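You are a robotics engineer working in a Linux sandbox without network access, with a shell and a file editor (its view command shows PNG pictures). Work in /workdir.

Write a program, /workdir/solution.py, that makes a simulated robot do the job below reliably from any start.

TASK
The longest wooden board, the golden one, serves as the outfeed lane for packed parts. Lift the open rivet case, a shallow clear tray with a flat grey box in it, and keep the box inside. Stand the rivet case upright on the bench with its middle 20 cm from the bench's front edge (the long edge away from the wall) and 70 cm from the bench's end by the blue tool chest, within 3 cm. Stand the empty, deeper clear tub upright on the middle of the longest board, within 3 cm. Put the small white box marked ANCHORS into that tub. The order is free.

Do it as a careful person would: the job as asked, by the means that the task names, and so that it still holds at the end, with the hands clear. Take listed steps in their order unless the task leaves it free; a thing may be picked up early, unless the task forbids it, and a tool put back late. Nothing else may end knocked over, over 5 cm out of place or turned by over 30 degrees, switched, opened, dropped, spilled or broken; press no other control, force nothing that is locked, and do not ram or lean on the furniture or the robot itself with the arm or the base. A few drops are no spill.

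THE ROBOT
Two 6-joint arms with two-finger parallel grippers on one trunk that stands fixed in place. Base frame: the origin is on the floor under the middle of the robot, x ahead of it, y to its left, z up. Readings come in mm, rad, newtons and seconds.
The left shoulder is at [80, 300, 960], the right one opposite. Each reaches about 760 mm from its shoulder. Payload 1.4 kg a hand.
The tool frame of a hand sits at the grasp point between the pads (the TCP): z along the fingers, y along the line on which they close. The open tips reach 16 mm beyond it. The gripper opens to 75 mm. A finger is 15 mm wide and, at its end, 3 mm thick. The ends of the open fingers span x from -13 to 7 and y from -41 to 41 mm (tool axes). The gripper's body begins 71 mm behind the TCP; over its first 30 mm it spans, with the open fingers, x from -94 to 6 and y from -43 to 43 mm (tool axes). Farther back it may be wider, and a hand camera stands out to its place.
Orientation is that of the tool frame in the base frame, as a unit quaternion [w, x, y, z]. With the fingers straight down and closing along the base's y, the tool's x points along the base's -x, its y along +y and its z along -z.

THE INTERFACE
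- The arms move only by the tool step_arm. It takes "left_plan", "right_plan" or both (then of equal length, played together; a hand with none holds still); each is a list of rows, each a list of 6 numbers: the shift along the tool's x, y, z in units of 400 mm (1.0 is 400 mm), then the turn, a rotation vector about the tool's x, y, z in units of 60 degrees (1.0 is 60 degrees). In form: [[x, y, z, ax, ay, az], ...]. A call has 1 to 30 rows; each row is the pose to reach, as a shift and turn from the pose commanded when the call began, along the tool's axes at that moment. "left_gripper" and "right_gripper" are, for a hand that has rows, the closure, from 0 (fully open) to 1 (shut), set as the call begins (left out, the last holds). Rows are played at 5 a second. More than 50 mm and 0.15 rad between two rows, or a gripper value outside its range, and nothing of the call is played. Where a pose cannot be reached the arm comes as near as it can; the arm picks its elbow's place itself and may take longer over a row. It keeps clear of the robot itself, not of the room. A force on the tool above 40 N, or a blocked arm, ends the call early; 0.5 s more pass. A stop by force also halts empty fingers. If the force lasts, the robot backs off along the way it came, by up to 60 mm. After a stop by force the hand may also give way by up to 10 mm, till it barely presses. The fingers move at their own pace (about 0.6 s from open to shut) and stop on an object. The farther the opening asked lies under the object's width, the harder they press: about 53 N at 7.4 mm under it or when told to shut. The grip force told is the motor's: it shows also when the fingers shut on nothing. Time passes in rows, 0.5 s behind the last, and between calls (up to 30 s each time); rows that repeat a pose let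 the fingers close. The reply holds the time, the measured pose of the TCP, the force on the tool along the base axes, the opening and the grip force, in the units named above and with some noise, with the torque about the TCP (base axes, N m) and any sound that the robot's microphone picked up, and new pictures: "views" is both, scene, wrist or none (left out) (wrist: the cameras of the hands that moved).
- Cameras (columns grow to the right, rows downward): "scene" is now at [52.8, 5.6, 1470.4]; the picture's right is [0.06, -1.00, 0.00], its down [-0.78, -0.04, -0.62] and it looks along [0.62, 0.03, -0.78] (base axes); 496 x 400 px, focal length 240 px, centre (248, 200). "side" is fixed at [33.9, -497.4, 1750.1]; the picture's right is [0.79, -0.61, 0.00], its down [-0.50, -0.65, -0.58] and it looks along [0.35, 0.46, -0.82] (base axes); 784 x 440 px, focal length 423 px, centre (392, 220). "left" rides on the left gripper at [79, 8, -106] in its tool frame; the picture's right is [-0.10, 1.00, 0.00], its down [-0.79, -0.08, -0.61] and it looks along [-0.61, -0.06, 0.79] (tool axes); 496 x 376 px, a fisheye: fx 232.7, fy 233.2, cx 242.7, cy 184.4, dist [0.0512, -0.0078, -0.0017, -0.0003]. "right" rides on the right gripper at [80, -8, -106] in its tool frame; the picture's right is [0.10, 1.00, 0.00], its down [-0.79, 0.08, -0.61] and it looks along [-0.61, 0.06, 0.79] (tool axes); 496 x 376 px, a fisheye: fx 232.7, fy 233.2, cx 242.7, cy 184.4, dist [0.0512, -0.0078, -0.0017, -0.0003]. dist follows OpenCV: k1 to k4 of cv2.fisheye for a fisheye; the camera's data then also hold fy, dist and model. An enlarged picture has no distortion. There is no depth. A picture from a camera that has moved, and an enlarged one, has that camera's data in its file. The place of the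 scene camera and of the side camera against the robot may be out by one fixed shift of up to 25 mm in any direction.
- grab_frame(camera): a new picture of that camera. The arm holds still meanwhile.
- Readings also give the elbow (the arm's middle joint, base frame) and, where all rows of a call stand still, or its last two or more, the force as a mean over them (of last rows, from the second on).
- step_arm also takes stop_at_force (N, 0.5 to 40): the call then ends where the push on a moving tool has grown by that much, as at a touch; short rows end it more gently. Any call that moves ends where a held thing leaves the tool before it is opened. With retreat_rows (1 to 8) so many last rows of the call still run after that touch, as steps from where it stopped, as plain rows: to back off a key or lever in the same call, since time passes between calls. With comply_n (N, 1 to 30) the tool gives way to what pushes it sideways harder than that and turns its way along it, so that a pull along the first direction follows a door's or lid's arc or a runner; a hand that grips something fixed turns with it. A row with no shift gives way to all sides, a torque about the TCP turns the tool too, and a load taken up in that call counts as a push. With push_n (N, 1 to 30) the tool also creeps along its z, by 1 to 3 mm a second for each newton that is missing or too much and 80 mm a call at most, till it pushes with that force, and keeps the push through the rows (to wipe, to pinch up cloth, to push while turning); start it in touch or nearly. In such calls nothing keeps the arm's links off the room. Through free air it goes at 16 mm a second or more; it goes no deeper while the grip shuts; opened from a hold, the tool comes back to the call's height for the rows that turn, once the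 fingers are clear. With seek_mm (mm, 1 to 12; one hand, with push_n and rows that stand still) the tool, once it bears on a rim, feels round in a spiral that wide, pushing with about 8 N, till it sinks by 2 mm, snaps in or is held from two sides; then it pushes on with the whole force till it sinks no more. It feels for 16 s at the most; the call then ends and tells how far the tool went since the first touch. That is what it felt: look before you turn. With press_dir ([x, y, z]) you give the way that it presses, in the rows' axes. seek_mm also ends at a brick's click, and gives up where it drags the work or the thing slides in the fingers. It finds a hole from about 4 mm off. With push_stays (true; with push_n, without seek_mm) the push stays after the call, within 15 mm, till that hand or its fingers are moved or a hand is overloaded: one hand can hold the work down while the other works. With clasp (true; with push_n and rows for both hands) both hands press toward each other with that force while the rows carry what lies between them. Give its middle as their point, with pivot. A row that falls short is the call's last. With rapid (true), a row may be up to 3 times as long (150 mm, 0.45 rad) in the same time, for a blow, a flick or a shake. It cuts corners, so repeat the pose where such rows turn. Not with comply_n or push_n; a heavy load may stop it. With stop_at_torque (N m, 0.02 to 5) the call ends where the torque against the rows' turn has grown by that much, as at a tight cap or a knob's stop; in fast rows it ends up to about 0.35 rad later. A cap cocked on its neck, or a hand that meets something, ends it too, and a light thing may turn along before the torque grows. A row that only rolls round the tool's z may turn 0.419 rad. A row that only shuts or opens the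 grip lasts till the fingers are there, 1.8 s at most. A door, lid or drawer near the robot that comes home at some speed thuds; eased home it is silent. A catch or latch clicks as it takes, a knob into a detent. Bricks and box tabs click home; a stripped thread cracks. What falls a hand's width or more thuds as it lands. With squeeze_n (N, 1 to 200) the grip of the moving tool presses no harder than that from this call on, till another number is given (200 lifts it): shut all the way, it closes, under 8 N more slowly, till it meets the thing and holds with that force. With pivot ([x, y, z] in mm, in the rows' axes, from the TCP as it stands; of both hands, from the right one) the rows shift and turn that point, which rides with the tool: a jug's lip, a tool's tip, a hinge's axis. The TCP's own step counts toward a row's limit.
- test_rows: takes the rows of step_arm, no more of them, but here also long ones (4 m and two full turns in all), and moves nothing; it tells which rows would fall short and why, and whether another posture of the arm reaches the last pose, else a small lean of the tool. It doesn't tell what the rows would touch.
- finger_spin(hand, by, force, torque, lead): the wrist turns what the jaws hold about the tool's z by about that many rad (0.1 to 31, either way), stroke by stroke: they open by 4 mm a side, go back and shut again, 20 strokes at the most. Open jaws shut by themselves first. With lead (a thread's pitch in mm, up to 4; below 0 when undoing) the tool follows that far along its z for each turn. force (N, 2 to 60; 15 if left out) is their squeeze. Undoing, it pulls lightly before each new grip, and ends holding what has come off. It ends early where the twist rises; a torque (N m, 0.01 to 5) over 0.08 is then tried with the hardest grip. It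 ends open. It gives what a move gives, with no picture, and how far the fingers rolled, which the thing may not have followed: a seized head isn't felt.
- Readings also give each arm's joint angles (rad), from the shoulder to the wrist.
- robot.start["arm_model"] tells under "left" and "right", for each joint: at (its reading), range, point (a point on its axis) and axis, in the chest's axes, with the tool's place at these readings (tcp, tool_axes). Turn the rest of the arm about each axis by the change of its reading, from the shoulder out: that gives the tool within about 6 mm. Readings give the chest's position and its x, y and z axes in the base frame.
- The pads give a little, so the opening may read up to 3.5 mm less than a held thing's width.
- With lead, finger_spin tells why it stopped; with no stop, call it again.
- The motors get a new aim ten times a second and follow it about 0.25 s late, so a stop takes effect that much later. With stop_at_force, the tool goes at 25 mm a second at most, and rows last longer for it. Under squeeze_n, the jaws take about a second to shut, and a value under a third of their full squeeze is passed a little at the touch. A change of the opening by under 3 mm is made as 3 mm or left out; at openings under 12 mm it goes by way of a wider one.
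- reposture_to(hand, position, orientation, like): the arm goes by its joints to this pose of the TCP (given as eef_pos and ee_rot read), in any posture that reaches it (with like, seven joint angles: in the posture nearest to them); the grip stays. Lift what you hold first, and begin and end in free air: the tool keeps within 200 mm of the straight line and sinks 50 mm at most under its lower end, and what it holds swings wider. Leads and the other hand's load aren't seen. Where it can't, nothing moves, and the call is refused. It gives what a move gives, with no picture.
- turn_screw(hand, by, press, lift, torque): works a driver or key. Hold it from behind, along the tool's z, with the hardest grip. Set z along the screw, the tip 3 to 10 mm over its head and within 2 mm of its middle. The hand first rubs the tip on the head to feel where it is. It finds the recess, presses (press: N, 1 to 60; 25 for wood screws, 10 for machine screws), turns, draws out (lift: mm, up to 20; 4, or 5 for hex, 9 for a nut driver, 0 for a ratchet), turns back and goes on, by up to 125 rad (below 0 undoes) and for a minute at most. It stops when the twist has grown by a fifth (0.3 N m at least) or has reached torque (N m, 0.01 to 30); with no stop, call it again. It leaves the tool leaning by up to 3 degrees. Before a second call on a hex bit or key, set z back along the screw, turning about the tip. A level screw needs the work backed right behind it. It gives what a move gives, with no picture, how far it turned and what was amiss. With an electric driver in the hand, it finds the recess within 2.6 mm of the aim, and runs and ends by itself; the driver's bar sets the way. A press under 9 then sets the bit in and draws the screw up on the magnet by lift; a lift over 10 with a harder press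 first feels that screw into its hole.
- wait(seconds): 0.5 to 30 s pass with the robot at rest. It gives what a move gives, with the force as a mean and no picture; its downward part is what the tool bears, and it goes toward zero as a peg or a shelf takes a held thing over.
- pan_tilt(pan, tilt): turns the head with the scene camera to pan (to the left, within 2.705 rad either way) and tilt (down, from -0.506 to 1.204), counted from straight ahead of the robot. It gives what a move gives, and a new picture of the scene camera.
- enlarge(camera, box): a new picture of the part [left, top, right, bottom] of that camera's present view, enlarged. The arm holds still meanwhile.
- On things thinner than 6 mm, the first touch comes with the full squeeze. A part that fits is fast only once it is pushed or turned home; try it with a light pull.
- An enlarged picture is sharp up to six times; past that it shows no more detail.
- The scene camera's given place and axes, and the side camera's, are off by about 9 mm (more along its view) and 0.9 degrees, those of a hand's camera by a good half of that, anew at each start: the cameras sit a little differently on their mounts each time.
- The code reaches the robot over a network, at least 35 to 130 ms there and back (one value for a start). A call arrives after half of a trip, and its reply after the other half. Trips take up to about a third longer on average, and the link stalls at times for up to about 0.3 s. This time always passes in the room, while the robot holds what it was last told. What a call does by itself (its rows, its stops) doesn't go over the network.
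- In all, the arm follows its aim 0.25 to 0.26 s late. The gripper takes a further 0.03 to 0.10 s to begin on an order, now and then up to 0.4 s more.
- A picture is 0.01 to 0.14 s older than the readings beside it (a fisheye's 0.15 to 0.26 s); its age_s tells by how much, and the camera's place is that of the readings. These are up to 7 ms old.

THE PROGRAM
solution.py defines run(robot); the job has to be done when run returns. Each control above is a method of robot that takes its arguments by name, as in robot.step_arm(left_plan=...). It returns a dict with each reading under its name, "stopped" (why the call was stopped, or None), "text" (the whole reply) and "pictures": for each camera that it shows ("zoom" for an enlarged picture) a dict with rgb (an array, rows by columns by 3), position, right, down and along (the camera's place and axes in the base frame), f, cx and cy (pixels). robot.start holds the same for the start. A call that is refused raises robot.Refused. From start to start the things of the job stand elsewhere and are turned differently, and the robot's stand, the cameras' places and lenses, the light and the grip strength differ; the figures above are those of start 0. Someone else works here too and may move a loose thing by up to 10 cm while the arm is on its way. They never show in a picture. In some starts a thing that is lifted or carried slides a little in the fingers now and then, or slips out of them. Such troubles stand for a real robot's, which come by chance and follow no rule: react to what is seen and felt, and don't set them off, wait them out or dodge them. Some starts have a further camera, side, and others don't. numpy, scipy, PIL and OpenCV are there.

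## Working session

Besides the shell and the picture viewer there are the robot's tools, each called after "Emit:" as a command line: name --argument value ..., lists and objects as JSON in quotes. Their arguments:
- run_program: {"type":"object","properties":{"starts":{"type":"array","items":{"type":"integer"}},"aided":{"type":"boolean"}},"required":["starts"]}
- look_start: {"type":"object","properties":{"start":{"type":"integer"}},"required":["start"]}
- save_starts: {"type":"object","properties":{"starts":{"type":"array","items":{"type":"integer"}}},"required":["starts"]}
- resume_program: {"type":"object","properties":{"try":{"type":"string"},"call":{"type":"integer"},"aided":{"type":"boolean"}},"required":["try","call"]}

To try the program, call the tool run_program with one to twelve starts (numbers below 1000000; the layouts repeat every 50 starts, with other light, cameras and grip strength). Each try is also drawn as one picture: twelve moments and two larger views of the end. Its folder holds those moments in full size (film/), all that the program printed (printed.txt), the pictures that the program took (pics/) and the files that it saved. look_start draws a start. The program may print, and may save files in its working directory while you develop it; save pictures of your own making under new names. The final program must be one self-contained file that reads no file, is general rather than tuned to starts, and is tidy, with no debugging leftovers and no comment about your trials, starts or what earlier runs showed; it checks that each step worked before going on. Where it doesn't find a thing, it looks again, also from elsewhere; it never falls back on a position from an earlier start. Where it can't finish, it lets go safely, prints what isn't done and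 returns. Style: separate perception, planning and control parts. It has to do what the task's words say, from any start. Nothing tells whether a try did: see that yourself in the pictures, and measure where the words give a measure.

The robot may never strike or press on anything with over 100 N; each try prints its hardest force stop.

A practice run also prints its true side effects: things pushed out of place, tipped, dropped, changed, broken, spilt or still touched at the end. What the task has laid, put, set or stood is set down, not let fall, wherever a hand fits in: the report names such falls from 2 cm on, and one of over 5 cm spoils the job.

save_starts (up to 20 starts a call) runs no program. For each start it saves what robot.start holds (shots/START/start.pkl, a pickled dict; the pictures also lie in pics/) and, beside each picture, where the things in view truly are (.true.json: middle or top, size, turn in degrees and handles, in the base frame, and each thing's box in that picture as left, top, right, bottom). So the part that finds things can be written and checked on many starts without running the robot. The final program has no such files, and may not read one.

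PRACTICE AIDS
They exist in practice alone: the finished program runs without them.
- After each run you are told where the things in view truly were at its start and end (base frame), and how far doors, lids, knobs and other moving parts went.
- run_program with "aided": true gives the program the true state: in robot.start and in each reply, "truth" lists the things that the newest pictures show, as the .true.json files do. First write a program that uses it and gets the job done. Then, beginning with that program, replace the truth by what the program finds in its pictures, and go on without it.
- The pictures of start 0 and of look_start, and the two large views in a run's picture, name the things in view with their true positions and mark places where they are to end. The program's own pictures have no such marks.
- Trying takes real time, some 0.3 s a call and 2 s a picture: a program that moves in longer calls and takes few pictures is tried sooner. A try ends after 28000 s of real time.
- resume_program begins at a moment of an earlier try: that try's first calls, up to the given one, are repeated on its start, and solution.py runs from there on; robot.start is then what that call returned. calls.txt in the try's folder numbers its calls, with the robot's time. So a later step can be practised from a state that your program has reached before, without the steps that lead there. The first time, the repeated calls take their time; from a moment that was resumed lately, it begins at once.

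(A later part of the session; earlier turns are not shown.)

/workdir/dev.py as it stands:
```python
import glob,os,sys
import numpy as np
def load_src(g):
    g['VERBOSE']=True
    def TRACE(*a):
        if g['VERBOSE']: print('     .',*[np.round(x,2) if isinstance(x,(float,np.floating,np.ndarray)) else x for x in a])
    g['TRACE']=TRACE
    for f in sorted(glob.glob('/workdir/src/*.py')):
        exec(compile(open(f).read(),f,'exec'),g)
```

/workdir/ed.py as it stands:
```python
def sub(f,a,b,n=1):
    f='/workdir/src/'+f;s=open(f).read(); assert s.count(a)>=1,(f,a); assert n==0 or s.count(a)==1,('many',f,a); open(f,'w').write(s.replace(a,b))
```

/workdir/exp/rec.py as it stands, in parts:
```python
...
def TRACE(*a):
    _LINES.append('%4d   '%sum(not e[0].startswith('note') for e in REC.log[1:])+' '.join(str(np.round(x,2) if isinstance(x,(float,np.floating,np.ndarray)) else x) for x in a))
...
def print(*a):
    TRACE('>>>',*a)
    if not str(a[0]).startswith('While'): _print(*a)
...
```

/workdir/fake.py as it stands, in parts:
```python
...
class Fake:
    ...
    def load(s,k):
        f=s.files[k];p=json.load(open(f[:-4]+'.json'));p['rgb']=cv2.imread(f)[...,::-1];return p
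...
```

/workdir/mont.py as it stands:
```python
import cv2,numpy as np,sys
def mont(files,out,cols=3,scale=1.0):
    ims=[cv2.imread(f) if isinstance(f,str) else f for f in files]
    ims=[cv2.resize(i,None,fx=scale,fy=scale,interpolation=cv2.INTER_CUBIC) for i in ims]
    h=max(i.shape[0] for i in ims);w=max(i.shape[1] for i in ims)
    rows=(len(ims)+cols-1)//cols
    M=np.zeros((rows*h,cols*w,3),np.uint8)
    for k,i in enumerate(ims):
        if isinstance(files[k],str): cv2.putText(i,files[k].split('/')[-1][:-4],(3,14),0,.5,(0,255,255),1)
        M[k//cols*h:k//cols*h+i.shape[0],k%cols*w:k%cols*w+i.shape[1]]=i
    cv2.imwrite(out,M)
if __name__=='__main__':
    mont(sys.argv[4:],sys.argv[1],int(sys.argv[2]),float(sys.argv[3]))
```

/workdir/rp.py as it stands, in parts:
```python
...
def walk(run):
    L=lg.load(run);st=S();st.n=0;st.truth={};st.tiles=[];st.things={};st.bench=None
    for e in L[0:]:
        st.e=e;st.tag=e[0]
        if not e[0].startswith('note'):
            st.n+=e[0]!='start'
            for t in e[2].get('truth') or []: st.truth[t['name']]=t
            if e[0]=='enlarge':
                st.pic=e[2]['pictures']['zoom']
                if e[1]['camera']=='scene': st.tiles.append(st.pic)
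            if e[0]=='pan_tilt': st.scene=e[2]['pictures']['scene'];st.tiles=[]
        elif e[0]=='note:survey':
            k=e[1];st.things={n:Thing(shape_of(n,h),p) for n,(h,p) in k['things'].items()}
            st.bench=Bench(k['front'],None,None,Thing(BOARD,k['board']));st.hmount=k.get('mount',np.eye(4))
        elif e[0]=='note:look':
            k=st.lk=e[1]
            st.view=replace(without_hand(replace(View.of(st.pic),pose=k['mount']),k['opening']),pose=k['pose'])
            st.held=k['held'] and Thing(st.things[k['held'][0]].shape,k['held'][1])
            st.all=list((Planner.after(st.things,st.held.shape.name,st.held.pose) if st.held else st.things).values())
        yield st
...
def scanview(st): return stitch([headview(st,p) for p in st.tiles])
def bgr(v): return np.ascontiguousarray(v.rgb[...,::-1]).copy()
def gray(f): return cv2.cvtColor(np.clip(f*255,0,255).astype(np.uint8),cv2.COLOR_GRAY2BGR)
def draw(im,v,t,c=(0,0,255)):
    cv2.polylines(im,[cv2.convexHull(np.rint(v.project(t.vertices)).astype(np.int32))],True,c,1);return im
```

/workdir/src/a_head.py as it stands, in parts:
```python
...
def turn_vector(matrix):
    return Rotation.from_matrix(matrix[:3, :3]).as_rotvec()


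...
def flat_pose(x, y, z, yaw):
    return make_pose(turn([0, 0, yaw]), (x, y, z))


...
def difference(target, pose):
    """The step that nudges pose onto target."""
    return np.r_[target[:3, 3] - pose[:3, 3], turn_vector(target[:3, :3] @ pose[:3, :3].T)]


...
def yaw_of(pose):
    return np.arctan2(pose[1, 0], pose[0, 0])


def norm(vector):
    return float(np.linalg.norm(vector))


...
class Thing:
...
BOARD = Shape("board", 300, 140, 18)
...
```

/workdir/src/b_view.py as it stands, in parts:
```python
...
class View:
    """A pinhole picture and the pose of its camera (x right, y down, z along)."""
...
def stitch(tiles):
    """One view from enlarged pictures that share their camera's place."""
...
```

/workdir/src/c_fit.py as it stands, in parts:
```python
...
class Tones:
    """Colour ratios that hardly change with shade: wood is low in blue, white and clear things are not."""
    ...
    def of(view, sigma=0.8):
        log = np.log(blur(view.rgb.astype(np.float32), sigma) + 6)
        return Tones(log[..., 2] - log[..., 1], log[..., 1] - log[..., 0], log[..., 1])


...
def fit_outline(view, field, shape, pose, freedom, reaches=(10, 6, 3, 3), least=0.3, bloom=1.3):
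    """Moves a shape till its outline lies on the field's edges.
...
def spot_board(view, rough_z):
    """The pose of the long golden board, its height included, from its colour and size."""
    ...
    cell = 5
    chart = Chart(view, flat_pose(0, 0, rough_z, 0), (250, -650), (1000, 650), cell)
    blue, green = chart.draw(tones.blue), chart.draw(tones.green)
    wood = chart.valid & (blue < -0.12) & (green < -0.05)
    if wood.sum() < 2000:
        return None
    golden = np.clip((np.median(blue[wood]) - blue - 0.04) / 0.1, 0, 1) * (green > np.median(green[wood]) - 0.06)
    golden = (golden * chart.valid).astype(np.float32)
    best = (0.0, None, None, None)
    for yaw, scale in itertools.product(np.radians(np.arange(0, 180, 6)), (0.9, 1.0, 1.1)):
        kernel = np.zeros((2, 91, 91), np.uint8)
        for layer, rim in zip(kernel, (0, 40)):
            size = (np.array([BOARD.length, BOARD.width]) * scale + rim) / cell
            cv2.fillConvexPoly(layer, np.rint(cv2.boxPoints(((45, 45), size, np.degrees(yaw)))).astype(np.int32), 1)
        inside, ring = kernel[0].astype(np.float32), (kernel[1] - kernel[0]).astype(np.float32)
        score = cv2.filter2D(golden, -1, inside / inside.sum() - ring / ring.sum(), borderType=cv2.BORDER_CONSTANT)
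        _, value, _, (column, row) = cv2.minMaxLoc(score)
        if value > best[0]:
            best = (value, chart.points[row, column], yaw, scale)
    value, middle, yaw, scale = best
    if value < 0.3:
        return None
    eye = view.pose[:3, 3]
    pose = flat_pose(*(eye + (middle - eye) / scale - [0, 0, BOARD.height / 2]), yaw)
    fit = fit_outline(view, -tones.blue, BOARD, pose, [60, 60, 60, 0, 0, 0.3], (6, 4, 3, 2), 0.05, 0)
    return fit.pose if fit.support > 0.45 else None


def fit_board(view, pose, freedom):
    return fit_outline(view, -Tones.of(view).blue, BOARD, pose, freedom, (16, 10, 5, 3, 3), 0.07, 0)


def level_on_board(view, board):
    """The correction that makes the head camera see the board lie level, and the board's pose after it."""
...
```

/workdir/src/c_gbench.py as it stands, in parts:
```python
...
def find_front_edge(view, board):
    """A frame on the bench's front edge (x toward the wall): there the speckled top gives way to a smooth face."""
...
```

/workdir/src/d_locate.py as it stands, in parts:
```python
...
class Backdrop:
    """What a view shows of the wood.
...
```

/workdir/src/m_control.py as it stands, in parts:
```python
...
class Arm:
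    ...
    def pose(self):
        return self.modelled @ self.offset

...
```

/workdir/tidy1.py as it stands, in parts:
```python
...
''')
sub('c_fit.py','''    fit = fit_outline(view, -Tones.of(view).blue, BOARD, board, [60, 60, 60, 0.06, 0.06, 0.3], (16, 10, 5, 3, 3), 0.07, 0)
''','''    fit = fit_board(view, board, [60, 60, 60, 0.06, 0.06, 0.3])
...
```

Emit:
run_program --starts '[50,51,54,55,56,58,59,61,63,66,68,69]' --aided true

```text
start 50: the program ran to its end; ended at 239 s after 138 calls; force stops 0; side effects: none; picture: runs/019_start50/film.png
truly, at the start (base frame, mm): rivet case middle [540.0, 10.0, 950.0], turned -90.0 degrees; bench wing top top [820.0, 280.0, 920.0], turned -90.0 degrees; wall anchor tub middle [406.0, -133.0, 946.0], turned -94.0 degrees; oak sign board middle [540.0, -30.0, 929.0], turned -90.0 degrees; box of anchors middle [391.0, 193.0, 940.0], turned -55.0 degrees; box of rivets middle [540.0, 10.0, 950.0], turned -90.0 degrees; walnut blank middle [690.0, 245.0, 929.0], turned -84.0 degrees; sanding block middle [685.0, 405.0, 935.0], turned -18.0 degrees; sponge middle [675.0, 515.0, 936.0]
truly, at the end (base frame, mm): rivet case middle [534.0, 214.0, 932.0], turned -120.0 degrees; bench wing top top [820.0, 280.0, 920.0], turned -90.0 degrees; wall anchor tub middle [537.0, -30.0, 964.0], turned -50.0 degrees; oak sign board middle [540.0, -30.0, 929.0], turned -90.0 degrees; box of anchors middle [536.0, -30.0, 962.0], turned -50.0 degrees
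All is in place.

start 51: the program ran to its end; ended at 253 s after 146 calls; force stops 0; side effects: none; picture: runs/019_start51/film.png
truly, at the start (base frame, mm): rivet case middle [590.0, -90.0, 950.0], turned -90.0 degrees; bench wing top top [870.0, 180.0, 920.0], turned -90.0 degrees; wall anchor tub middle [429.0, -174.0, 946.0], turned -80.0 degrees; oak sign board middle [590.0, -130.0, 929.0], turned -90.0 degrees; box of anchors middle [422.0, 39.0, 940.0], turned 68.0 degrees; box of rivets middle [590.0, -90.0, 950.0], turned -90.0 degrees; sanding block middle [735.0, 305.0, 935.0], turned -18.0 degrees; sponge middle [725.0, 415.0, 936.0]
truly, at the end (base frame, mm): rivet case middle [577.0, 114.0, 932.0], turned -40.0 degrees; bench wing top top [870.0, 180.0, 920.0], turned -90.0 degrees; wall anchor tub middle [591.0, -129.0, 964.0], turned -79.0 degrees; oak sign board middle [590.0, -130.0, 929.0], turned -90.0 degrees; box of anchors middle [591.0, -128.0, 962.0], turned 100.0 degrees
All is in place.

start 54: the program ran to its end; ended at 310 s after 180 calls; force stops 0; side effects: none; picture: runs/019_start54/film.png
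truly, at the start (base frame, mm): rivet case middle [590.0, -90.0, 950.0], turned -90.0 degrees; bench wing top top [870.0, 180.0, 920.0], turned -90.0 degrees; wall anchor tub middle [448.0, -137.0, 946.0], turned -107.0 degrees; oak sign board middle [590.0, -130.0, 929.0], turned -90.0 degrees; box of anchors middle [437.0, 29.0, 940.0], turned -12.0 degrees; box of rivets middle [590.0, -90.0, 950.0], turned -90.0 degrees; sanding block middle [735.0, 305.0, 935.0], turned -18.0 degrees; sponge middle [725.0, 415.0, 936.0]
truly, at the end (base frame, mm): rivet case middle [578.0, 115.0, 932.0], turned -40.0 degrees; bench wing top top [870.0, 180.0, 920.0], turned -90.0 degrees; wall anchor tub middle [595.0, -126.0, 964.0], turned -140.0 degrees; oak sign board middle [590.0, -130.0, 929.0], turned -90.0 degrees; box of anchors middle [595.0, -127.0, 962.0], turned 39.0 degrees
All is in place.

start 55: the program ran to its end; ended at 448 s after 252 calls; force stops 0; side effects: none; picture: runs/019_start55/film.png
truly, at the start (base frame, mm): rivet case middle [690.0, -40.0, 950.0], turned -90.0 degrees; bench wing top top [970.0, 230.0, 920.0], turned -90.0 degrees; wall anchor tub middle [540.0, -106.0, 946.0], turned 124.0 degrees; oak sign board middle [690.0, -80.0, 929.0], turned -90.0 degrees; box of anchors middle [546.0, 53.0, 940.0], turned -160.0 degrees; box of rivets middle [690.0, -40.0, 950.0], turned -90.0 degrees; sanding block middle [835.0, 355.0, 935.0], turned -18.0 degrees
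truly, at the end (base frame, mm): rivet case middle [678.0, 160.0, 932.0], turned -101.0 degrees; bench wing top top [970.0, 230.0, 920.0], turned -90.0 degrees; wall anchor tub middle [683.0, -81.0, 964.0], turned -172.0 degrees; oak sign board middle [690.0, -80.0, 929.0], turned -90.0 degrees; box of anchors middle [684.0, -81.0, 962.0], turned -172.0 degrees
All is in place.

start 56: the program ran to its end; ended at 246 s after 140 calls; force stops 0; side effects: none; picture: runs/019_start56/film.png
truly, at the start (base frame, mm): rivet case middle [590.0, -140.0, 950.0], turned -90.0 degrees; bench wing top top [870.0, 130.0, 920.0], turned -90.0 degrees; wall anchor tub middle [436.0, -324.0, 946.0], turned -8.0 degrees; oak sign board middle [590.0, -180.0, 929.0], turned -90.0 degrees; box of anchors middle [452.0, -11.0, 940.0], turned -81.0 degrees; sponge middle [725.0, 365.0, 936.0]; rubber stamp middle [700.0, 475.0, 959.0], turned -78.0 degrees; sanding block middle [735.0, 255.0, 935.0], turned -18.0 degrees
truly, at the end (base frame, mm): rivet case middle [587.0, 63.0, 932.0], turned -40.0 degrees; bench wing top top [870.0, 130.0, 920.0], turned -90.0 degrees; wall anchor tub middle [587.0, -180.0, 964.0], turned -10.0 degrees; oak sign board middle [590.0, -180.0, 929.0], turned -90.0 degrees; box of anchors middle [586.0, -181.0, 962.0], turned 170.0 degrees
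All is in place.

start 58: the program ran to its end; ended at 47 s after 45 calls; force stops 0; side effects: none; picture: runs/019_start58/film.png
truly, at the start (base frame, mm): rivet case middle [590.0, -140.0, 950.0], turned -90.0 degrees; bench wing top top [870.0, 130.0, 920.0], turned -90.0 degrees; wall anchor tub middle [429.0, -292.0, 946.0], turned 34.0 degrees; oak sign board middle [590.0, -180.0, 929.0], turned -90.0 degrees; box of anchors middle [450.0, -146.0, 940.0], turned 8.0 degrees; box of rivets middle [590.0, -140.0, 950.0], turned -90.0 degrees; sponge middle [725.0, 365.0, 936.0]; sanding block middle [735.0, 255.0, 935.0], turned -18.0 degrees; rubber stamp middle [700.0, 475.0, 959.0], turned -78.0 degrees
truly, at the end (base frame, mm): rivet case middle [590.0, -140.0, 950.0], turned -90.0 degrees; bench wing top top [870.0, 130.0, 920.0], turned -90.0 degrees; wall anchor tub middle [429.0, -292.0, 946.0], turned 34.0 degrees; oak sign board middle [590.0, -180.0, 929.0], turned -90.0 degrees; box of anchors middle [450.0, -146.0, 940.0], turned 8.0 degrees
Stopped: out of the left arm's reach.
Not in place: rivet case, tub, box of anchors.

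start 59: the program ran to its end; ended at 407 s after 224 calls; force stops 0; side effects: none; picture: runs/019_start59/film.png
truly, at the start (base frame, mm): rivet case middle [590.0, -90.0, 950.0], turned -90.0 degrees; bench wing top top [870.0, 180.0, 920.0], turned -90.0 degrees; wall anchor tub middle [429.0, -54.0, 946.0], turned 167.0 degrees; oak sign board middle [590.0, -130.0, 929.0], turned -90.0 degrees; box of anchors middle [463.0, 98.0, 940.0], turned -134.0 degrees; box of rivets middle [590.0, -90.0, 950.0], turned -90.0 degrees; sanding block middle [735.0, 305.0, 935.0], turned -18.0 degrees; sponge middle [725.0, 415.0, 936.0]
truly, at the end (base frame, mm): rivet case middle [580.0, 119.0, 932.0], turned -30.0 degrees; bench wing top top [870.0, 180.0, 920.0], turned -90.0 degrees; wall anchor tub middle [596.0, -128.0, 964.0], turned -171.0 degrees; oak sign board middle [590.0, -130.0, 929.0], turned -90.0 degrees; box of anchors middle [596.0, -129.0, 962.0], turned -172.0 degrees
All is in place.

start 61: the program ran to its end; ended at 337 s after 199 calls; force stops 0; side effects: none; picture: runs/019_start61/film.png
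truly, at the start (base frame, mm): rivet case middle [640.0, -140.0, 950.0], turned -90.0 degrees; bench wing top top [920.0, 130.0, 920.0], turned -90.0 degrees; wall anchor tub middle [482.0, -306.0, 946.0], turned -148.0 degrees; oak sign board middle [640.0, -180.0, 929.0], turned -90.0 degrees; box of anchors middle [475.0, -66.0, 940.0], turned -112.0 degrees; box of rivets middle [640.0, -140.0, 950.0], turned -90.0 degrees
truly, at the end (base frame, mm): rivet case middle [638.0, 55.0, 932.0], turned -100.0 degrees; bench wing top top [920.0, 130.0, 920.0], turned -90.0 degrees; wall anchor tub middle [642.0, -176.0, 964.0], turned -160.0 degrees; oak sign board middle [640.0, -180.0, 929.0], turned -90.0 degrees; box of anchors middle [639.0, -177.0, 962.0], turned -160.0 degrees
All is in place.

start 63: the program ran to its end; ended at 234 s after 143 calls; force stops 0; side effects: none; picture: runs/019_start63/film.png
truly, at the start (base frame, mm): rivet case middle [590.0, -90.0, 950.0], turned -90.0 degrees; bench wing top top [870.0, 180.0, 920.0], turned -90.0 degrees; wall anchor tub middle [422.0, -256.0, 946.0], turned 85.0 degrees; oak sign board middle [590.0, -130.0, 929.0], turned -90.0 degrees; box of anchors middle [421.0, 82.0, 940.0], turned -134.0 degrees; box of rivets middle [590.0, -90.0, 950.0], turned -90.0 degrees; sanding block middle [735.0, 305.0, 935.0], turned -18.0 degrees; sponge middle [725.0, 415.0, 936.0]
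truly, at the end (base frame, mm): rivet case middle [577.0, 117.0, 932.0], turned -50.0 degrees; bench wing top top [870.0, 180.0, 920.0], turned -90.0 degrees; wall anchor tub middle [590.0, -124.0, 964.0], turned 60.0 degrees; oak sign board middle [590.0, -130.0, 929.0], turned -90.0 degrees; box of anchors middle [589.0, -124.0, 962.0], turned -121.0 degrees
All is in place.

start 66: the program ran to its end; ended at 343 s after 201 calls; force stops 0; side effects: none; picture: runs/019_start66/film.png
truly, at the start (base frame, mm): rivet case middle [640.0, -140.0, 950.0], turned -90.0 degrees; bench wing top top [920.0, 130.0, 920.0], turned -90.0 degrees; wall anchor tub middle [484.0, -152.0, 946.0], turned 110.0 degrees; oak sign board middle [640.0, -180.0, 929.0], turned -90.0 degrees; box of anchors middle [467.0, 41.0, 940.0], turned -73.0 degrees; box of rivets middle [640.0, -140.0, 950.0], turned -90.0 degrees
truly, at the end (base frame, mm): rivet case middle [628.0, 62.0, 932.0], turned -61.0 degrees; bench wing top top [920.0, 130.0, 920.0], turned -90.0 degrees; wall anchor tub middle [666.0, -250.0, 964.0], turned 100.0 degrees; oak sign board middle [662.0, -251.0, 929.0], turned -90.0 degrees; box of anchors middle [664.0, -250.0, 962.0], turned -81.0 degrees
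All is in place.

start 68: the program ran to its end; ended at 289 s after 174 calls; force stops 0; side effects: none; picture: runs/019_start68/film.png
truly, at the start (base frame, mm): rivet case middle [590.0, -90.0, 950.0], turned -90.0 degrees; bench wing top top [870.0, 180.0, 920.0], turned -90.0 degrees; wall anchor tub middle [447.0, -242.0, 946.0], turned 48.0 degrees; oak sign board middle [590.0, -130.0, 929.0], turned -90.0 degrees; box of anchors middle [451.0, 92.0, 940.0], turned -96.0 degrees; box of rivets middle [590.0, -90.0, 950.0], turned -90.0 degrees; sanding block middle [735.0, 305.0, 935.0], turned -18.0 degrees; sponge middle [725.0, 415.0, 936.0]
truly, at the end (base frame, mm): rivet case middle [591.0, 109.0, 932.0], turned -140.0 degrees; bench wing top top [870.0, 180.0, 920.0], turned -90.0 degrees; wall anchor tub middle [592.0, -129.0, 964.0], turned 40.0 degrees; oak sign board middle [590.0, -130.0, 929.0], turned -90.0 degrees; box of anchors middle [592.0, -127.0, 962.0], turned -140.0 degrees
All is in place.

start 69: the program ran to its end; ended at 278 s after 158 calls; force stops 0; side effects: none; picture: runs/019_start69/film.png
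truly, at the start (base frame, mm): rivet case middle [590.0, -140.0, 950.0], turned -90.0 degrees; bench wing top top [870.0, 130.0, 920.0], turned -90.0 degrees; wall anchor tub middle [450.0, -252.0, 946.0], turned 118.0 degrees; oak sign board middle [590.0, -180.0, 929.0], turned -90.0 degrees; box of anchors middle [435.0, -49.0, 940.0], turned -174.0 degrees; box of rivets middle [590.0, -140.0, 950.0], turned -90.0 degrees; sponge middle [725.0, 365.0, 936.0]; sanding block middle [735.0, 255.0, 935.0], turned -18.0 degrees; rubber stamp middle [700.0, 475.0, 959.0], turned -78.0 degrees
truly, at the end (base frame, mm): rivet case middle [577.0, 63.0, 932.0], turned -80.0 degrees; bench wing top top [870.0, 130.0, 920.0], turned -90.0 degrees; wall anchor tub middle [591.0, -180.0, 964.0], turned 109.0 degrees; oak sign board middle [590.0, -180.0, 929.0], turned -90.0 degrees; box of anchors middle [591.0, -179.0, 962.0], turned 110.0 degrees
All is in place.
```

```bash
cd /workdir && OMP_NUM_THREADS=1 python3 rep.py 019 | sed 's/ \[[0-9]*\]unseen/ u/g'; grep -c leaned runs/019*/trace.txt | grep -v ':0'
```

```text
019_start50 case 4 tub 3 box 1/-2 | | riv l t45 w70 c1.4 [45]slid9/1° | tub r t42 w4 c2.8 | box r t48 w66 c2.1 [125]drop13.26 | All is in place.
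019_start51 case 9 tub 1 box 1/-2 | | riv r t48 w70 c7.9 | tub r t42 w4 c3.0 | box r t63 w66 c3.5 [132]drop17.67 | All is in place.
019_start54 case 9 tub 6 box 1/-2 | | tub r t24 w4 c10.2 | riv r t51 w70 c9.9 | tub r t51 w4 c2.6 | box r t51 w56 c1.9 [167]drop13.08 | All is in place.
019_start55 case 7 tub 7 box 1/-2 | | box r t48 w56 c25.7 | riv r t57 w70 c21.1 [75]slid9/8° u u u u | riv l t45 w70 c5.2 | tub r t42 w4 c10.3 | tub r t60 w4 c5.9 u u | box r t66 w56 c3.4 [238]drop12.55 | All is in place.
019_start56 case 4 tub 3 box 1/-2 | | riv r t45 w70 c3.9 | tub r t39 w4 c1.9 | box r t51 w56 c2.4 [127]drop9.73 | All is in place.
019_start58 case 200 tub 196 box 148/-6 | [42]MISSING tub | Stopped: out of the left arm's reach. | Not in place: case, tub, box.
019_start59 case 10 tub 6 box 1/-2 | | tub r t24 w4 c14.9 [32]MOVED tub 30 | !tub: the tub has been moved. | tub r t36 w4 c14.5 | riv r t48 w70 c10.6 [99]slid11/3° | tub r t42 w4 c1.9 | box r t48 w56 c1.7 | !box: stopped in row 11 (right hand): the held thing left the tool. | box r t48 w56 c2.6 [209]drop16.15 | All is in place.
019_start61 case 6 tub 4 box 3/-2 | [27]MOVED tub 75 | riv r t48 w70 c6.2 | !case: the tub has been moved. | riv r t48 w70 c7.2 | riv l t45 w70 c1.8 | tub r t48 w4 c2.6 | box r t51 w56 c3.0 [186]drop15.01 | All is in place.
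019_start63 case 11 tub 6 box 1/-2 | | riv r t48 w70 c7.8 | tub r t51 w4 c3.1 | box r t57 w56 c2.4 [130]drop8.61 | All is in place.
019_start66 case 7 tub 4 box 2/-2 | | tub r t24 w4 c15.4 | riv r t51 w70 c10.9 | tub r t51 w4 c3.4 [104]MOVED boa 74 | !tub: the board has been moved. | tub r t54 w4 c4.7 | box r t57 w66 c3.0 [188]drop10.76 | All is in place.
019_start68 case 6 tub 2 box 2/-2 | | riv r t51 w70 c10.5 | riv l t48 w70 c6.1 | tub r t45 w4 c2.3 | box r t51 w56 c2.0 [161]drop14.89 | All is in place.
019_start69 case 9 tub 1 box 1/-2 | | riv r t48 w70 c7.8 | tub r t42 w4 c2.6 [75]MOVED tub 60 | !tub: the tub has been moved. | tub r t54 w4 c3.2 [97]slid7/11° [100]slid7/11° | box r t48 w66 c2.7 [145]drop14.29 | All is in place.
runs/019_start55/trace.txt:42
runs/019_start59/trace.txt:12
```

```bash
cd /workdir && cut -c1-140 runs/019_start58/trace.txt; cat > t39.py <<'EOF'
from rp import *
import rp;rp.VERBOSE=False
ims=[]
for st in walk('019_start58'):
    if st.tag=='step_arm':
        r=st.e[2];s='left' if 'left_plan' in st.e[1] else 'right'
        print(st.n,s,len(st.e[1][s+'_plan']),r[s+'_eef_pos'],r[s+'_joint angles'],(r['text'][:260] if 'reach' in r['text'] else ''))
    if st.tag=='pan_tilt': print(st.n,'pan',st.e[1])
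    if st.tag=='enlarge' and st.n==17: v=scanview(st)
    if st.tag=='note:survey': B=st.bench;print(B.front[:3,3],B.board.pose[:3,3],{k:t.middle for k,t in st.things.items()});th=st.things
im=bgr(v)
for t in [B.board,*th.values()]: draw(im,v,t)
bd=Backdrop.of(v,B,[])
cv2.imwrite('view/pm.png',cv2.resize(np.vstack([im,gray(bd.grey)]),None,fx=0.75,fy=0.75))
EOF
OMP_NUM_THREADS=1 python3 t39.py
```

```text
  19   board 0.0 [0. 0. 0. 0. 0. 0.]
  19   thing box of anchors 56 0.61 0.48 0.0
  32   thing rivet case 25 0.59 0.38 40.32
  32   content box of rivets 0.32 0.54
  32   lid 0.5 [-2.28  2.95  0.   -0.    0.    0.05]
  45   >>> Stopped: out of the left arm's reach.
  45   >>> Not in place: rivet case, tub, box of anchors.
1 left 10 [285.1, 299.5, 1061.3] [-0.003, -0.237, 0.0, 1.696, 1.377, 1.566, 0.003] 
2 left 23 [160.0, 551.9, 1078.7] [-1.187, -0.168, 0.0, 1.593, 1.281, 1.587, 0.016] 
3 right 10 [272.9, -377.4, 1060.2] [-0.358, -0.223, 0.0, 1.688, 1.393, 1.468, -0.351] 
4 right 17 [160.1, -551.3, 1078.5] [-1.19, -0.169, 0.0, 1.595, 1.281, 1.576, 0.01] 
5 pan {'pan': 0.2, 'tilt': 0.85}
12 pan {'pan': 0.2, 'tilt': 0.85}
13 pan {'pan': 0.2, 'tilt': 0.85}Traceback (most recent call last):
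  File "/workdir/t39.py", line 9, in <module>
    if st.tag=='enlarge' and st.n==17: v=scanview(st)
                                         ~~~~~~~~^^^^
  File "/workdir/rp.py", line 32, in scanview
    def scanview(st): return stitch([headview(st,p) for p in st.tiles])
                                     ~~~~~~~~^^^^^^
  File "/workdir/rp.py", line 31, in headview
    v=View.of(pic or st.scene);return replace(v,pose=v.pose@st.hmount)
                                                            ^^^^^^^^^
AttributeError: 'S' object has no attribute 'hmount'
```

View /workdir/view/pm.png

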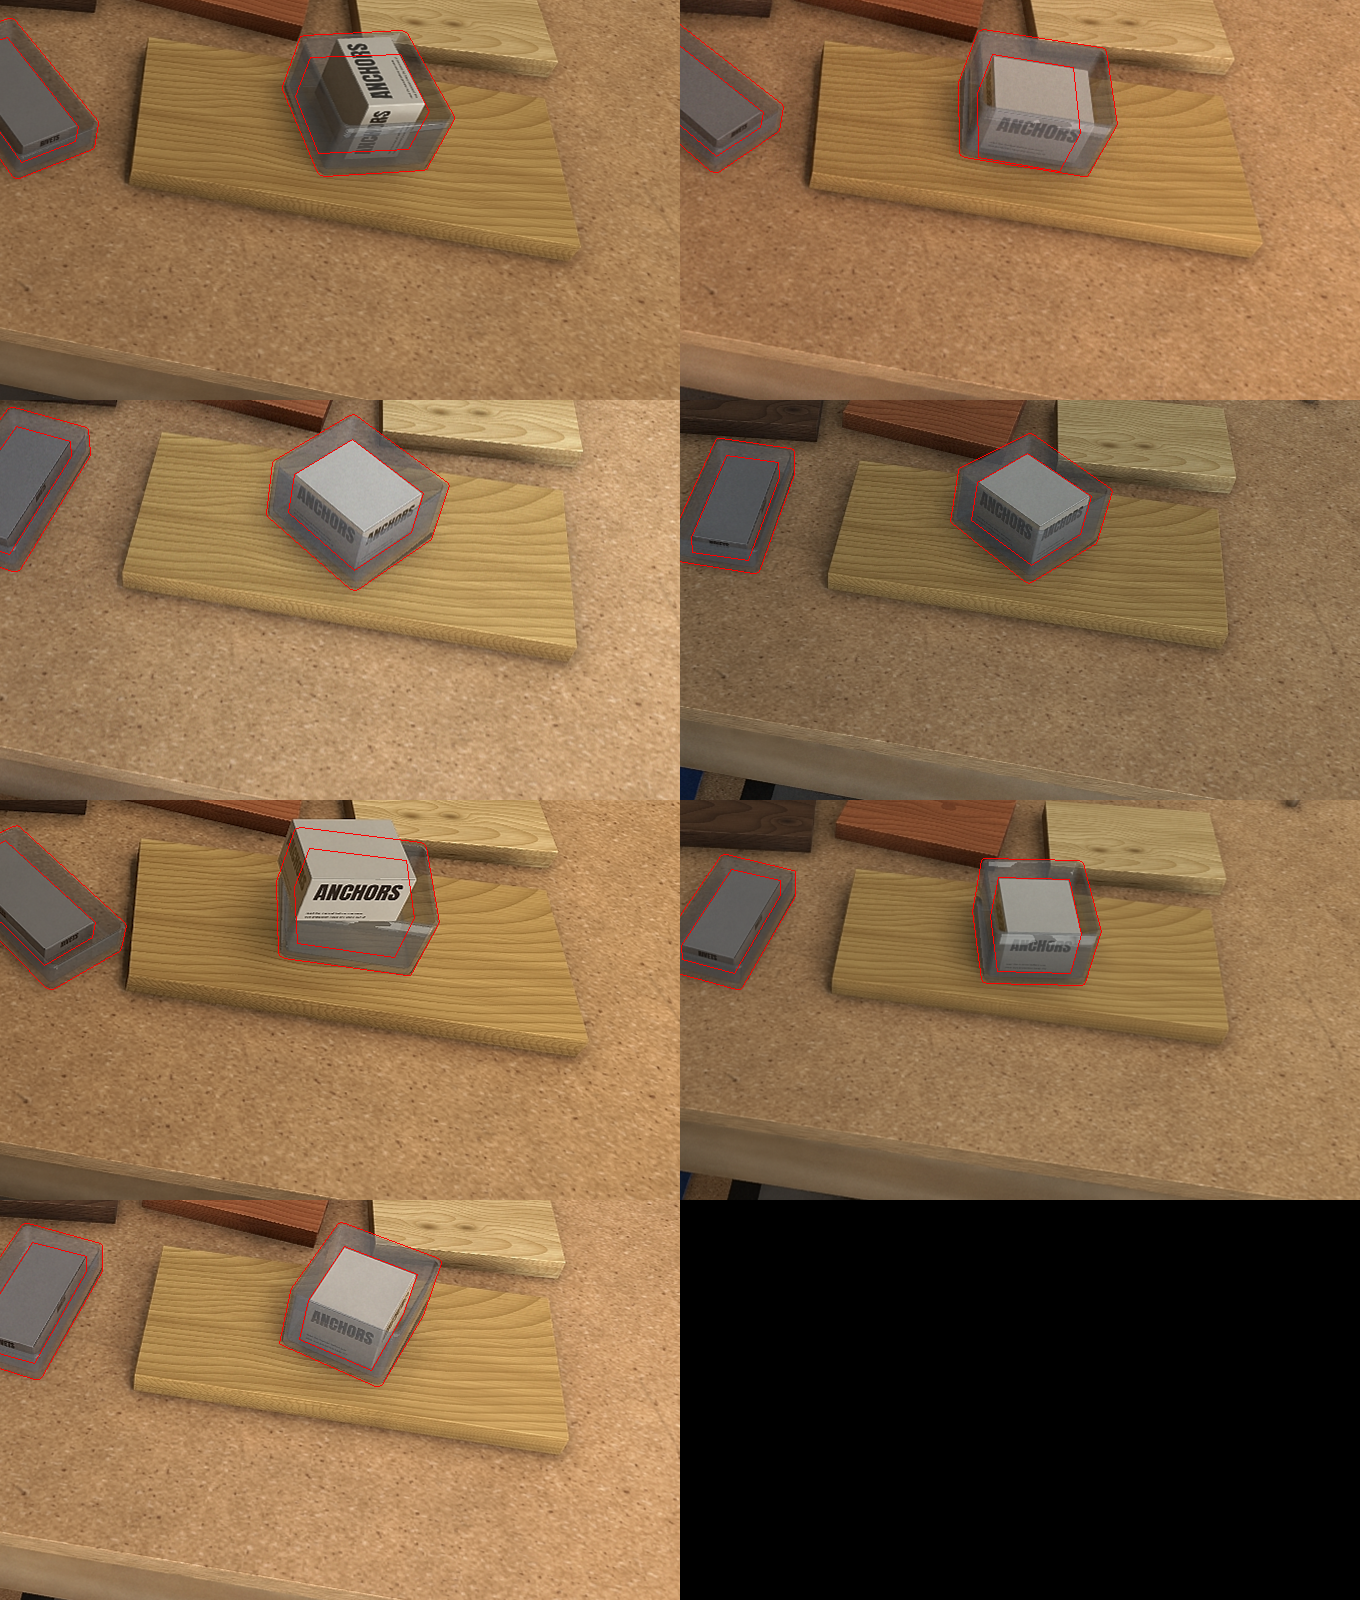

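```bash
cd /workdir && cat > t39.py <<'EOF'
from rp import *
import rp;rp.VERBOSE=False
L=[e for e in lg.load('019_start58') if not e[0].startswith('note')]
ov=View.of(L[5][2]['pictures']['scene']);v=stitch([View.of(e[2]['pictures']['zoom']) for e in L[6:12]])
b=spot_board(ov,930);print('spot',b[:3,3],np.degrees(yaw_of(b)))
fit=fit_board(v,b,[60,60,60,0.06,0.06,0.3]);print(fit.support,fit.seen,difference(fit.pose,b)*[1,1,1,57,57,57],fit.pose[:3,3])
c,f=level_on_board(v,b);print(np.degrees(turn_vector(c)),f.pose[:3,3],find_front_edge(replace(v,pose=c@v.pose),f.pose))
im=bgr(v);draw(im,v,Thing(BOARD,b),(255,0,0));draw(im,v,Thing(BOARD,fit.pose))
cv2.imwrite('view/pm.png',cv2.resize(np.vstack([im,gray(-Tones.of(v).blue*1.3)]),None,fx=0.65,fy=0.65))
EOF
OMP_NUM_THREADS=1 python3 t39.py
```

```text
spot [ 518.99 -169.9  1031.46] 89.61175432223591
0.5450980392156862 1.0 [100.94  -9.93 -94.01   5.83 -22.6    3.59] [ 619.93 -179.83  937.45]
[-6.4  21.89  0.  ] [ 383.32 -249.    791.15] [[   1.      0.01    0.    190.32]
 [  -0.01    1.      0.   -174.  ]
 [   0.      0.      1.    791.15]
 [   0.      0.      0.      1.  ]]
```

View /workdir/view/pm.png

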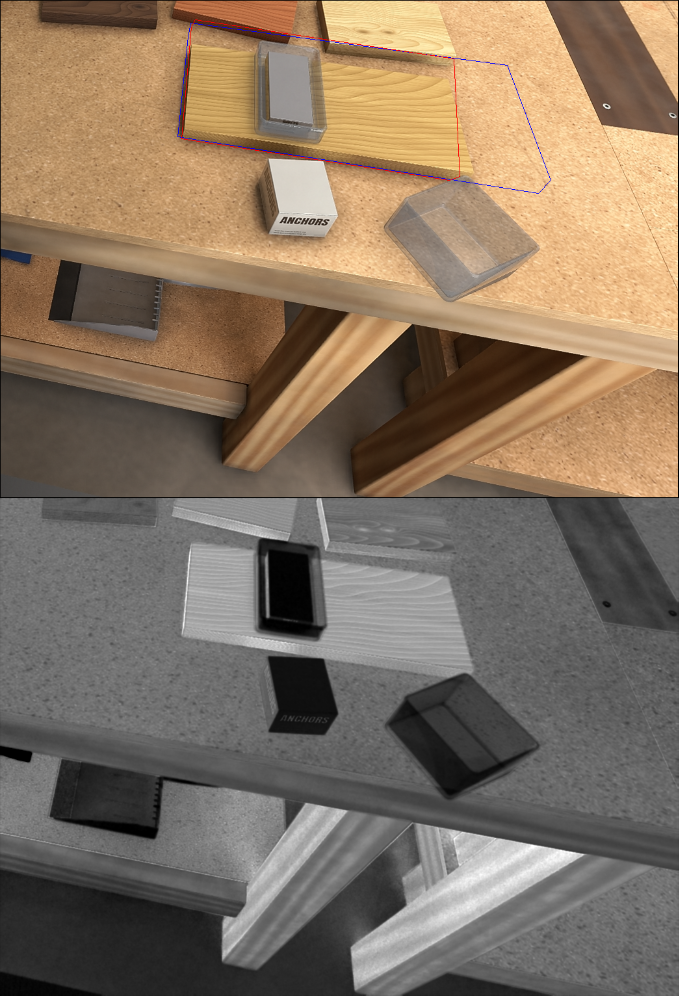

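```bash
cd /workdir && cat > t40.py <<'EOF'
from rp import *
import glob,os,pickle
out=pickle.load(open('boards.pkl','rb')) if os.path.exists('boards.pkl') else {}
for d in sorted(glob.glob('runs/*/log.pkl'),reverse=True):
    run=d.split('/')[1];k=int(run.split('start')[1])
    if k in out or run<'008': continue
    L=[e for e in lg.load(run) if not e[0].startswith('note')]
    i=[n for n,e in enumerate(L) if e[0]=='pan_tilt'][0];tiles=[]
    for e in L[i+1:]:
        if e[0]!='enlarge': break
        tiles.append(e[2]['pictures']['zoom'])
    tb=[t for e in L[:i+8] for t in e[2].get('truth') or [] if t['name']=='oak sign board'][0]
    out[k]=(L[i][2]['pictures']['scene'],tiles,tb['centre'])
pickle.dump(out,open('boards.pkl','wb'));print(sorted(out))
EOF
OMP_NUM_THREADS=1 python3 t40.py; cat > t41.py <<'EOF'
from rp import *
import rp,pickle;rp.VERBOSE=False
D=pickle.load(open('boards.pkl','rb'))
for k,(sc,tiles,c) in sorted(D.items()):
    ov=View.of(sc);v=stitch([View.of(p) for p in tiles]);b=spot_board(ov,930)
    if b is None: print(k,None);continue
    cor,f=level_on_board(v,b)
    print(k,np.rint(b[:3,3]-c+[0,0,9]).astype(int),'sup %.2f lean %.1f'%(f.support,np.degrees(norm(turn_vector(cor)))),np.rint(f.pose[:3,3]-c+[0,0,9]).astype(int))
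EOF
OMP_NUM_THREADS=1 python3 t41.py | paste - -
```

```text
[0, 1, 2, 3, 4, 5, 6, 7, 8, 9, 10, 11, 12, 13, 14, 15, 16, 17, 18, 19, 23, 24, 26, 50, 51, 54, 55, 56, 58, 59, 61, 63, 66, 68, 69]
0 [-25   4  -1] sup 0.75 lean 0.6 [-19   0  -1]	1 [-6 -5 -7] sup 0.89 lean 0.8 [  1  -1 -15]
2 [ 5  0  2] sup 0.78 lean 0.6 [  4  -1 -10]	3 [-8  8 -8] sup 0.70 lean 0.7 [-1  1 -4]
4 [-12   1  -3] sup 0.71 lean 0.9 [ 0  3 -6]	5 [  3  16 -15] sup 0.73 lean 0.8 [ 6 21 -4]
6 [12 -3 -7] sup 0.83 lean 0.7 [ 11 -12 -12]	7 [  8  31   6] sup 0.82 lean 1.1 [  3  20   6]
8 [-14   3  10] sup 0.85 lean 1.1 [-7 10  1]	9 [-2 21 -6] sup 0.80 lean 1.0 [  8  19   2]
10 [-21  -1   0] sup 0.66 lean 0.2 [-18  -3  -9]	11 [ 0  7 -9] sup 0.83 lean 0.5 [  1  -1 -13]
12 [ -2 -10  -6] sup 0.66 lean 0.4 [  5 -11 -16]	13 [-6  4 13] sup 0.87 lean 0.3 [-6 -1 11]
14 [-13  15   6] sup 0.84 lean 0.2 [-13  13   6]	15 [-10  23  -8] sup 0.79 lean 1.0 [ 0 12 -4]
16 [ 11  16   3] sup 0.62 lean 0.8 [  8  10 -13]	17 [ 4 -1 -2] sup 0.70 lean 0.2 [  7  -4 -10]
18 [-10   1 -16] sup 0.83 lean 1.5 [  2  10 -13]	19 [-5 -2 -9] sup 0.76 lean 1.0 [ -6 -16  -9]
23 [-7 -5 -8] sup 0.80 lean 0.8 [-3  1 -3]	24 [ 25   2 -12] sup 0.71 lean 0.3 [ 21  -1 -12]
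26 [-16  17   5] sup 0.76 lean 0.4 [-11  16   0]	50 [ -6 -26  14] sup 0.61 lean 1.0 [-12 -24   2]
51 [10 -5 -3] sup 0.89 lean 0.9 [ 11   1 -15]	54 [  3   2 -19] sup 0.77 lean 1.0 [ 14   5 -17]
55 [-20  -8  -5] sup 0.78 lean 0.7 [-15  -5   2]	56 [ 10  18   0] sup 0.73 lean 0.3 [10 13 -6]
58 [-71  10 111] sup 0.55 lean 22.8 [-207  -69 -129]	59 [-17   7 -18] sup 0.87 lean 0.5 [-13   6 -13]
61 [-3 -3 16] sup 0.74 lean 1.0 [-7 -5 -1]	63 [ 17   8 -17] sup 0.88 lean 0.7 [ 27   9 -18]
66 [-12   4 -11] sup 0.79 lean 0.4 [ -2   0 -15]	68 [ 5 -8 15] sup 0.72 lean 0.7 [  1 -13   6]
69 [-1  4 -3] sup 0.82 lean 0.6 [ 7  5 -6]	
```

```bash
cd /workdir && python3 - <<'EOF'
from ed import sub
sub('c_fit.py','''    best = (0.0, None, None, None)
    for yaw, scale in itertools.product(np.radians(np.arange(0, 180, 6)), (0.9, 1.0, 1.1)):
        kernel = np.zeros((2, 91, 91), np.uint8)
''','''    eye = view.pose[:3, 3]

    def match(scale, yaw):
        kernel = np.zeros((2, 91, 91), np.uint8)
''')
sub('c_fit.py','''        if value > best[0]:
            best = (value, chart.points[row, column], yaw, scale)
    value, middle, yaw, scale = best
    if value < 0.3:
        return None
    eye = view.pose[:3, 3]
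    pose = flat_pose(*(eye + (middle - eye) / scale - [0, 0, BOARD.height / 2]), yaw)
    fit = fit_outline(view, -tones.blue, BOARD, pose, [60, 60, 60, 0, 0, 0.3], (6, 4, 3, 2), 0.05, 0)
    return fit.pose if fit.support > 0.45 else None
''','''        return value, flat_pose(*(eye + (chart.points[row, column] - eye) / scale - [0, 0, BOARD.height / 2]), yaw)

    fits = []
    for scale in (0.86, 0.93, 1.0, 1.07, 1.14):
        value, pose = max((match(scale, yaw) for yaw in np.radians(np.arange(0, 180, 6))), key=lambda found: found[0])
        if value > 0.3:
            fits.append(fit_outline(view, -tones.blue, BOARD, pose, [60, 60, 60, 0, 0, 0.3], (6, 4, 3, 2), 0.05, 0))
            TRACE('spot', scale, value, fits[-1].support, fits[-1].pose[2, 3])
    best = max(fits, key=lambda fit: fit.support, default=None)
    return best.pose if best and best.support > 0.45 else None
''')
EOF
cat > t42.py <<'EOF'
from rp import *
import rp,pickle
LOG=[];rp.TRACE=lambda *a:LOG.append(a)
D=pickle.load(open('boards.pkl','rb'))
for k,(sc,tiles,c) in sorted(D.items()):
    LOG.clear();ov=View.of(sc);t0=time.time();b=spot_board(ov,930)
    print(k,' | '.join('%.2f %.2f %+4.0f'%(a[2],a[3],a[4]-920) for a in LOG),'->',b is not None and round(b[2,3]-920),'%.1fs'%(time.time()-t0))
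EOF
OMP_NUM_THREADS=1 python3 t42.py
```

```text
0 0.44 0.47  -29 | 0.45 0.47  -30 | 0.62 0.70   -1 | 0.63 0.70   -1 | 0.56 0.70   -1 -> -1 0.4s
1 0.46 0.52  +30 | 0.48 0.53  +29 | 0.64 0.90   -7 | 0.62 0.90   -7 | 0.56 0.59 +103 -> -7 0.4s
2 0.45 0.53  +15 | 0.48 0.55  +37 | 0.59 0.84   +2 | 0.61 0.84   +2 | 0.58 0.84   +2 -> 2 0.4s
3 0.49 0.29  -69 | 0.49 0.32  -57 | 0.56 0.71   -8 | 0.56 0.71   -8 | 0.51 0.56  +98 -> -8 0.4s
4 0.45 0.33  +16 | 0.47 0.49  +18 | 0.61 0.75   -3 | 0.60 0.77   -3 | 0.55 0.47 +110 -> -3 0.4s
5 0.47 0.24  -88 | 0.46 0.50  +24 | 0.58 0.85  -15 | 0.57 0.85  -15 | 0.52 0.55  +92 -> -15 0.4s
6 0.45 0.61   +0 | 0.48 0.54   -4 | 0.61 0.91   -7 | 0.61 0.91   -7 | 0.57 0.91   -7 -> -7 0.4s
7 0.44 0.43  +58 | 0.48 0.60  +34 | 0.52 0.90   +6 | 0.59 0.92   +6 | 0.59 0.90   +6 -> 6 0.4s
8 0.44 0.31 -140 | 0.45 0.58  +37 | 0.56 0.87  +10 | 0.61 0.87  +10 | 0.56 0.63 +114 -> 10 0.4s
9 0.44 0.18  -89 | 0.47 0.60   +8 | 0.64 0.81   -6 | 0.62 0.81   -6 | 0.57 0.81   -6 -> -6 0.4s
10 0.47 0.24  -75 | 0.47 0.43  +36 | 0.57 0.73   -0 | 0.59 0.73   -0 | 0.54 0.73   -0 -> 0 0.4s
11 0.46 0.33   +1 | 0.48 0.55   -3 | 0.59 0.89   -9 | 0.61 0.89   -9 | 0.57 0.89   -9 -> -9 0.4s
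12 0.44 0.51  +12 | 0.47 0.49   +4 | 0.57 0.82   -6 | 0.58 0.80   -6 | 0.55 0.55  +91 -> -6 0.4s
13 0.43 0.16  -65 | 0.44 0.54  +26 | 0.54 0.92  +13 | 0.61 0.92  +13 | 0.58 0.92  +13 -> 13 0.4s
14 0.46 0.30 -188 | 0.47 0.55  +47 | 0.57 0.88   +5 | 0.63 0.88   +6 | 0.60 0.66 +116 -> 5 0.4s
15 0.45 0.52   +5 | 0.48 0.50   +5 | 0.61 0.82   -8 | 0.59 0.82   -8 | 0.54 0.55  +90 -> -8 0.4s
16 0.47 0.56  +14 | 0.50 0.56  +14 | 0.55 0.77   +2 | 0.58 0.77   +3 | 0.57 0.77   +2 -> 2 0.4s
17 0.45 0.60   +1 | 0.48 0.60   +1 | 0.60 0.88   -2 | 0.60 0.88   -2 | 0.56 0.59 +102 -> -2 0.4s
18 0.39 0.27 -133 | 0.49 0.84  -17 | 0.57 0.84  -16 | 0.54 0.59  +88 | 0.48 0.59  +89 -> -17 0.4s
19 0.43 0.41  +12 | 0.45 0.84   -9 | 0.60 0.83   -9 | 0.58 0.84   -9 | 0.53 0.58 +100 -> -9 0.4s
23 0.44 0.39  -35 | 0.42 0.80   -8 | 0.62 0.80   -8 | 0.60 0.80   -8 | 0.55 0.80   -8 -> -8 0.4s
24 0.45 0.43   -8 | 0.43 0.38  +41 | 0.58 0.82  -13 | 0.60 0.82  -12 | 0.57 0.82  -12 -> -13 0.4s
26 0.44 0.21  -48 | 0.45 0.44  +45 | 0.55 0.78   +5 | 0.59 0.77   +5 | 0.55 0.56 +105 -> 5 0.4s
50 0.45 0.38  +67 | 0.43 0.41   +7 | 0.49 0.80  +13 | 0.58 0.80  +14 | 0.57 0.80  +14 -> 13 0.4s
51 0.48 0.53  +30 | 0.51 0.48  -48 | 0.58 0.86   -3 | 0.60 0.88   -3 | 0.57 0.63 +116 -> -3 0.4s
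54 0.45 0.55   -4 | 0.54 0.76  -19 | 0.61 0.78  -19 | 0.58 0.78  -19 | 0.52 0.78  -19 -> -19 0.4s
55 0.39 0.24  -63 | 0.41 0.45  +25 | 0.54 0.81   -5 | 0.53 0.81   -5 | 0.48 0.58  +98 -> -5 0.4s
56 0.44 0.63  -18 | 0.47 0.31  +32 | 0.59 0.91   -0 | 0.60 0.91   -0 | 0.58 0.91   -0 -> 0 0.4s
58 0.37 0.81 -252 | 0.31 0.50   +1 | 0.38 0.75   +5 | 0.40 0.75   +5 | 0.38 0.62 +111 -> -252 0.4s
59 0.46 0.60   +7 | 0.51 0.91  -18 | 0.64 0.91  -18 | 0.61 0.91  -18 | 0.55 0.66  +91 -> -18 0.4s
61 0.47 0.26 -186 | 0.48 0.39  +31 | 0.50 0.56  +15 | 0.58 0.83  +16 | 0.57 0.83  +16 -> 16 0.4s
63 0.46 0.53  +11 | 0.49 0.90  -17 | 0.62 0.90  -17 | 0.60 0.90  -17 | 0.55 0.66  +95 -> -17 0.4s
66 0.48 0.56  +16 | 0.50 0.53   -0 | 0.60 0.82  -11 | 0.58 0.82  -11 | 0.54 0.60 +100 -> -11 0.4s
68 0.47 0.27 -103 | 0.43 0.33  +52 | 0.50 0.84  +15 | 0.60 0.84  +15 | 0.60 0.84  +15 -> 15 0.4s
69 0.44 0.23 -153 | 0.46 0.44   +7 | 0.57 0.77   -3 | 0.59 0.77   -3 | 0.53 0.62 +107 -> -3 0.4s
```

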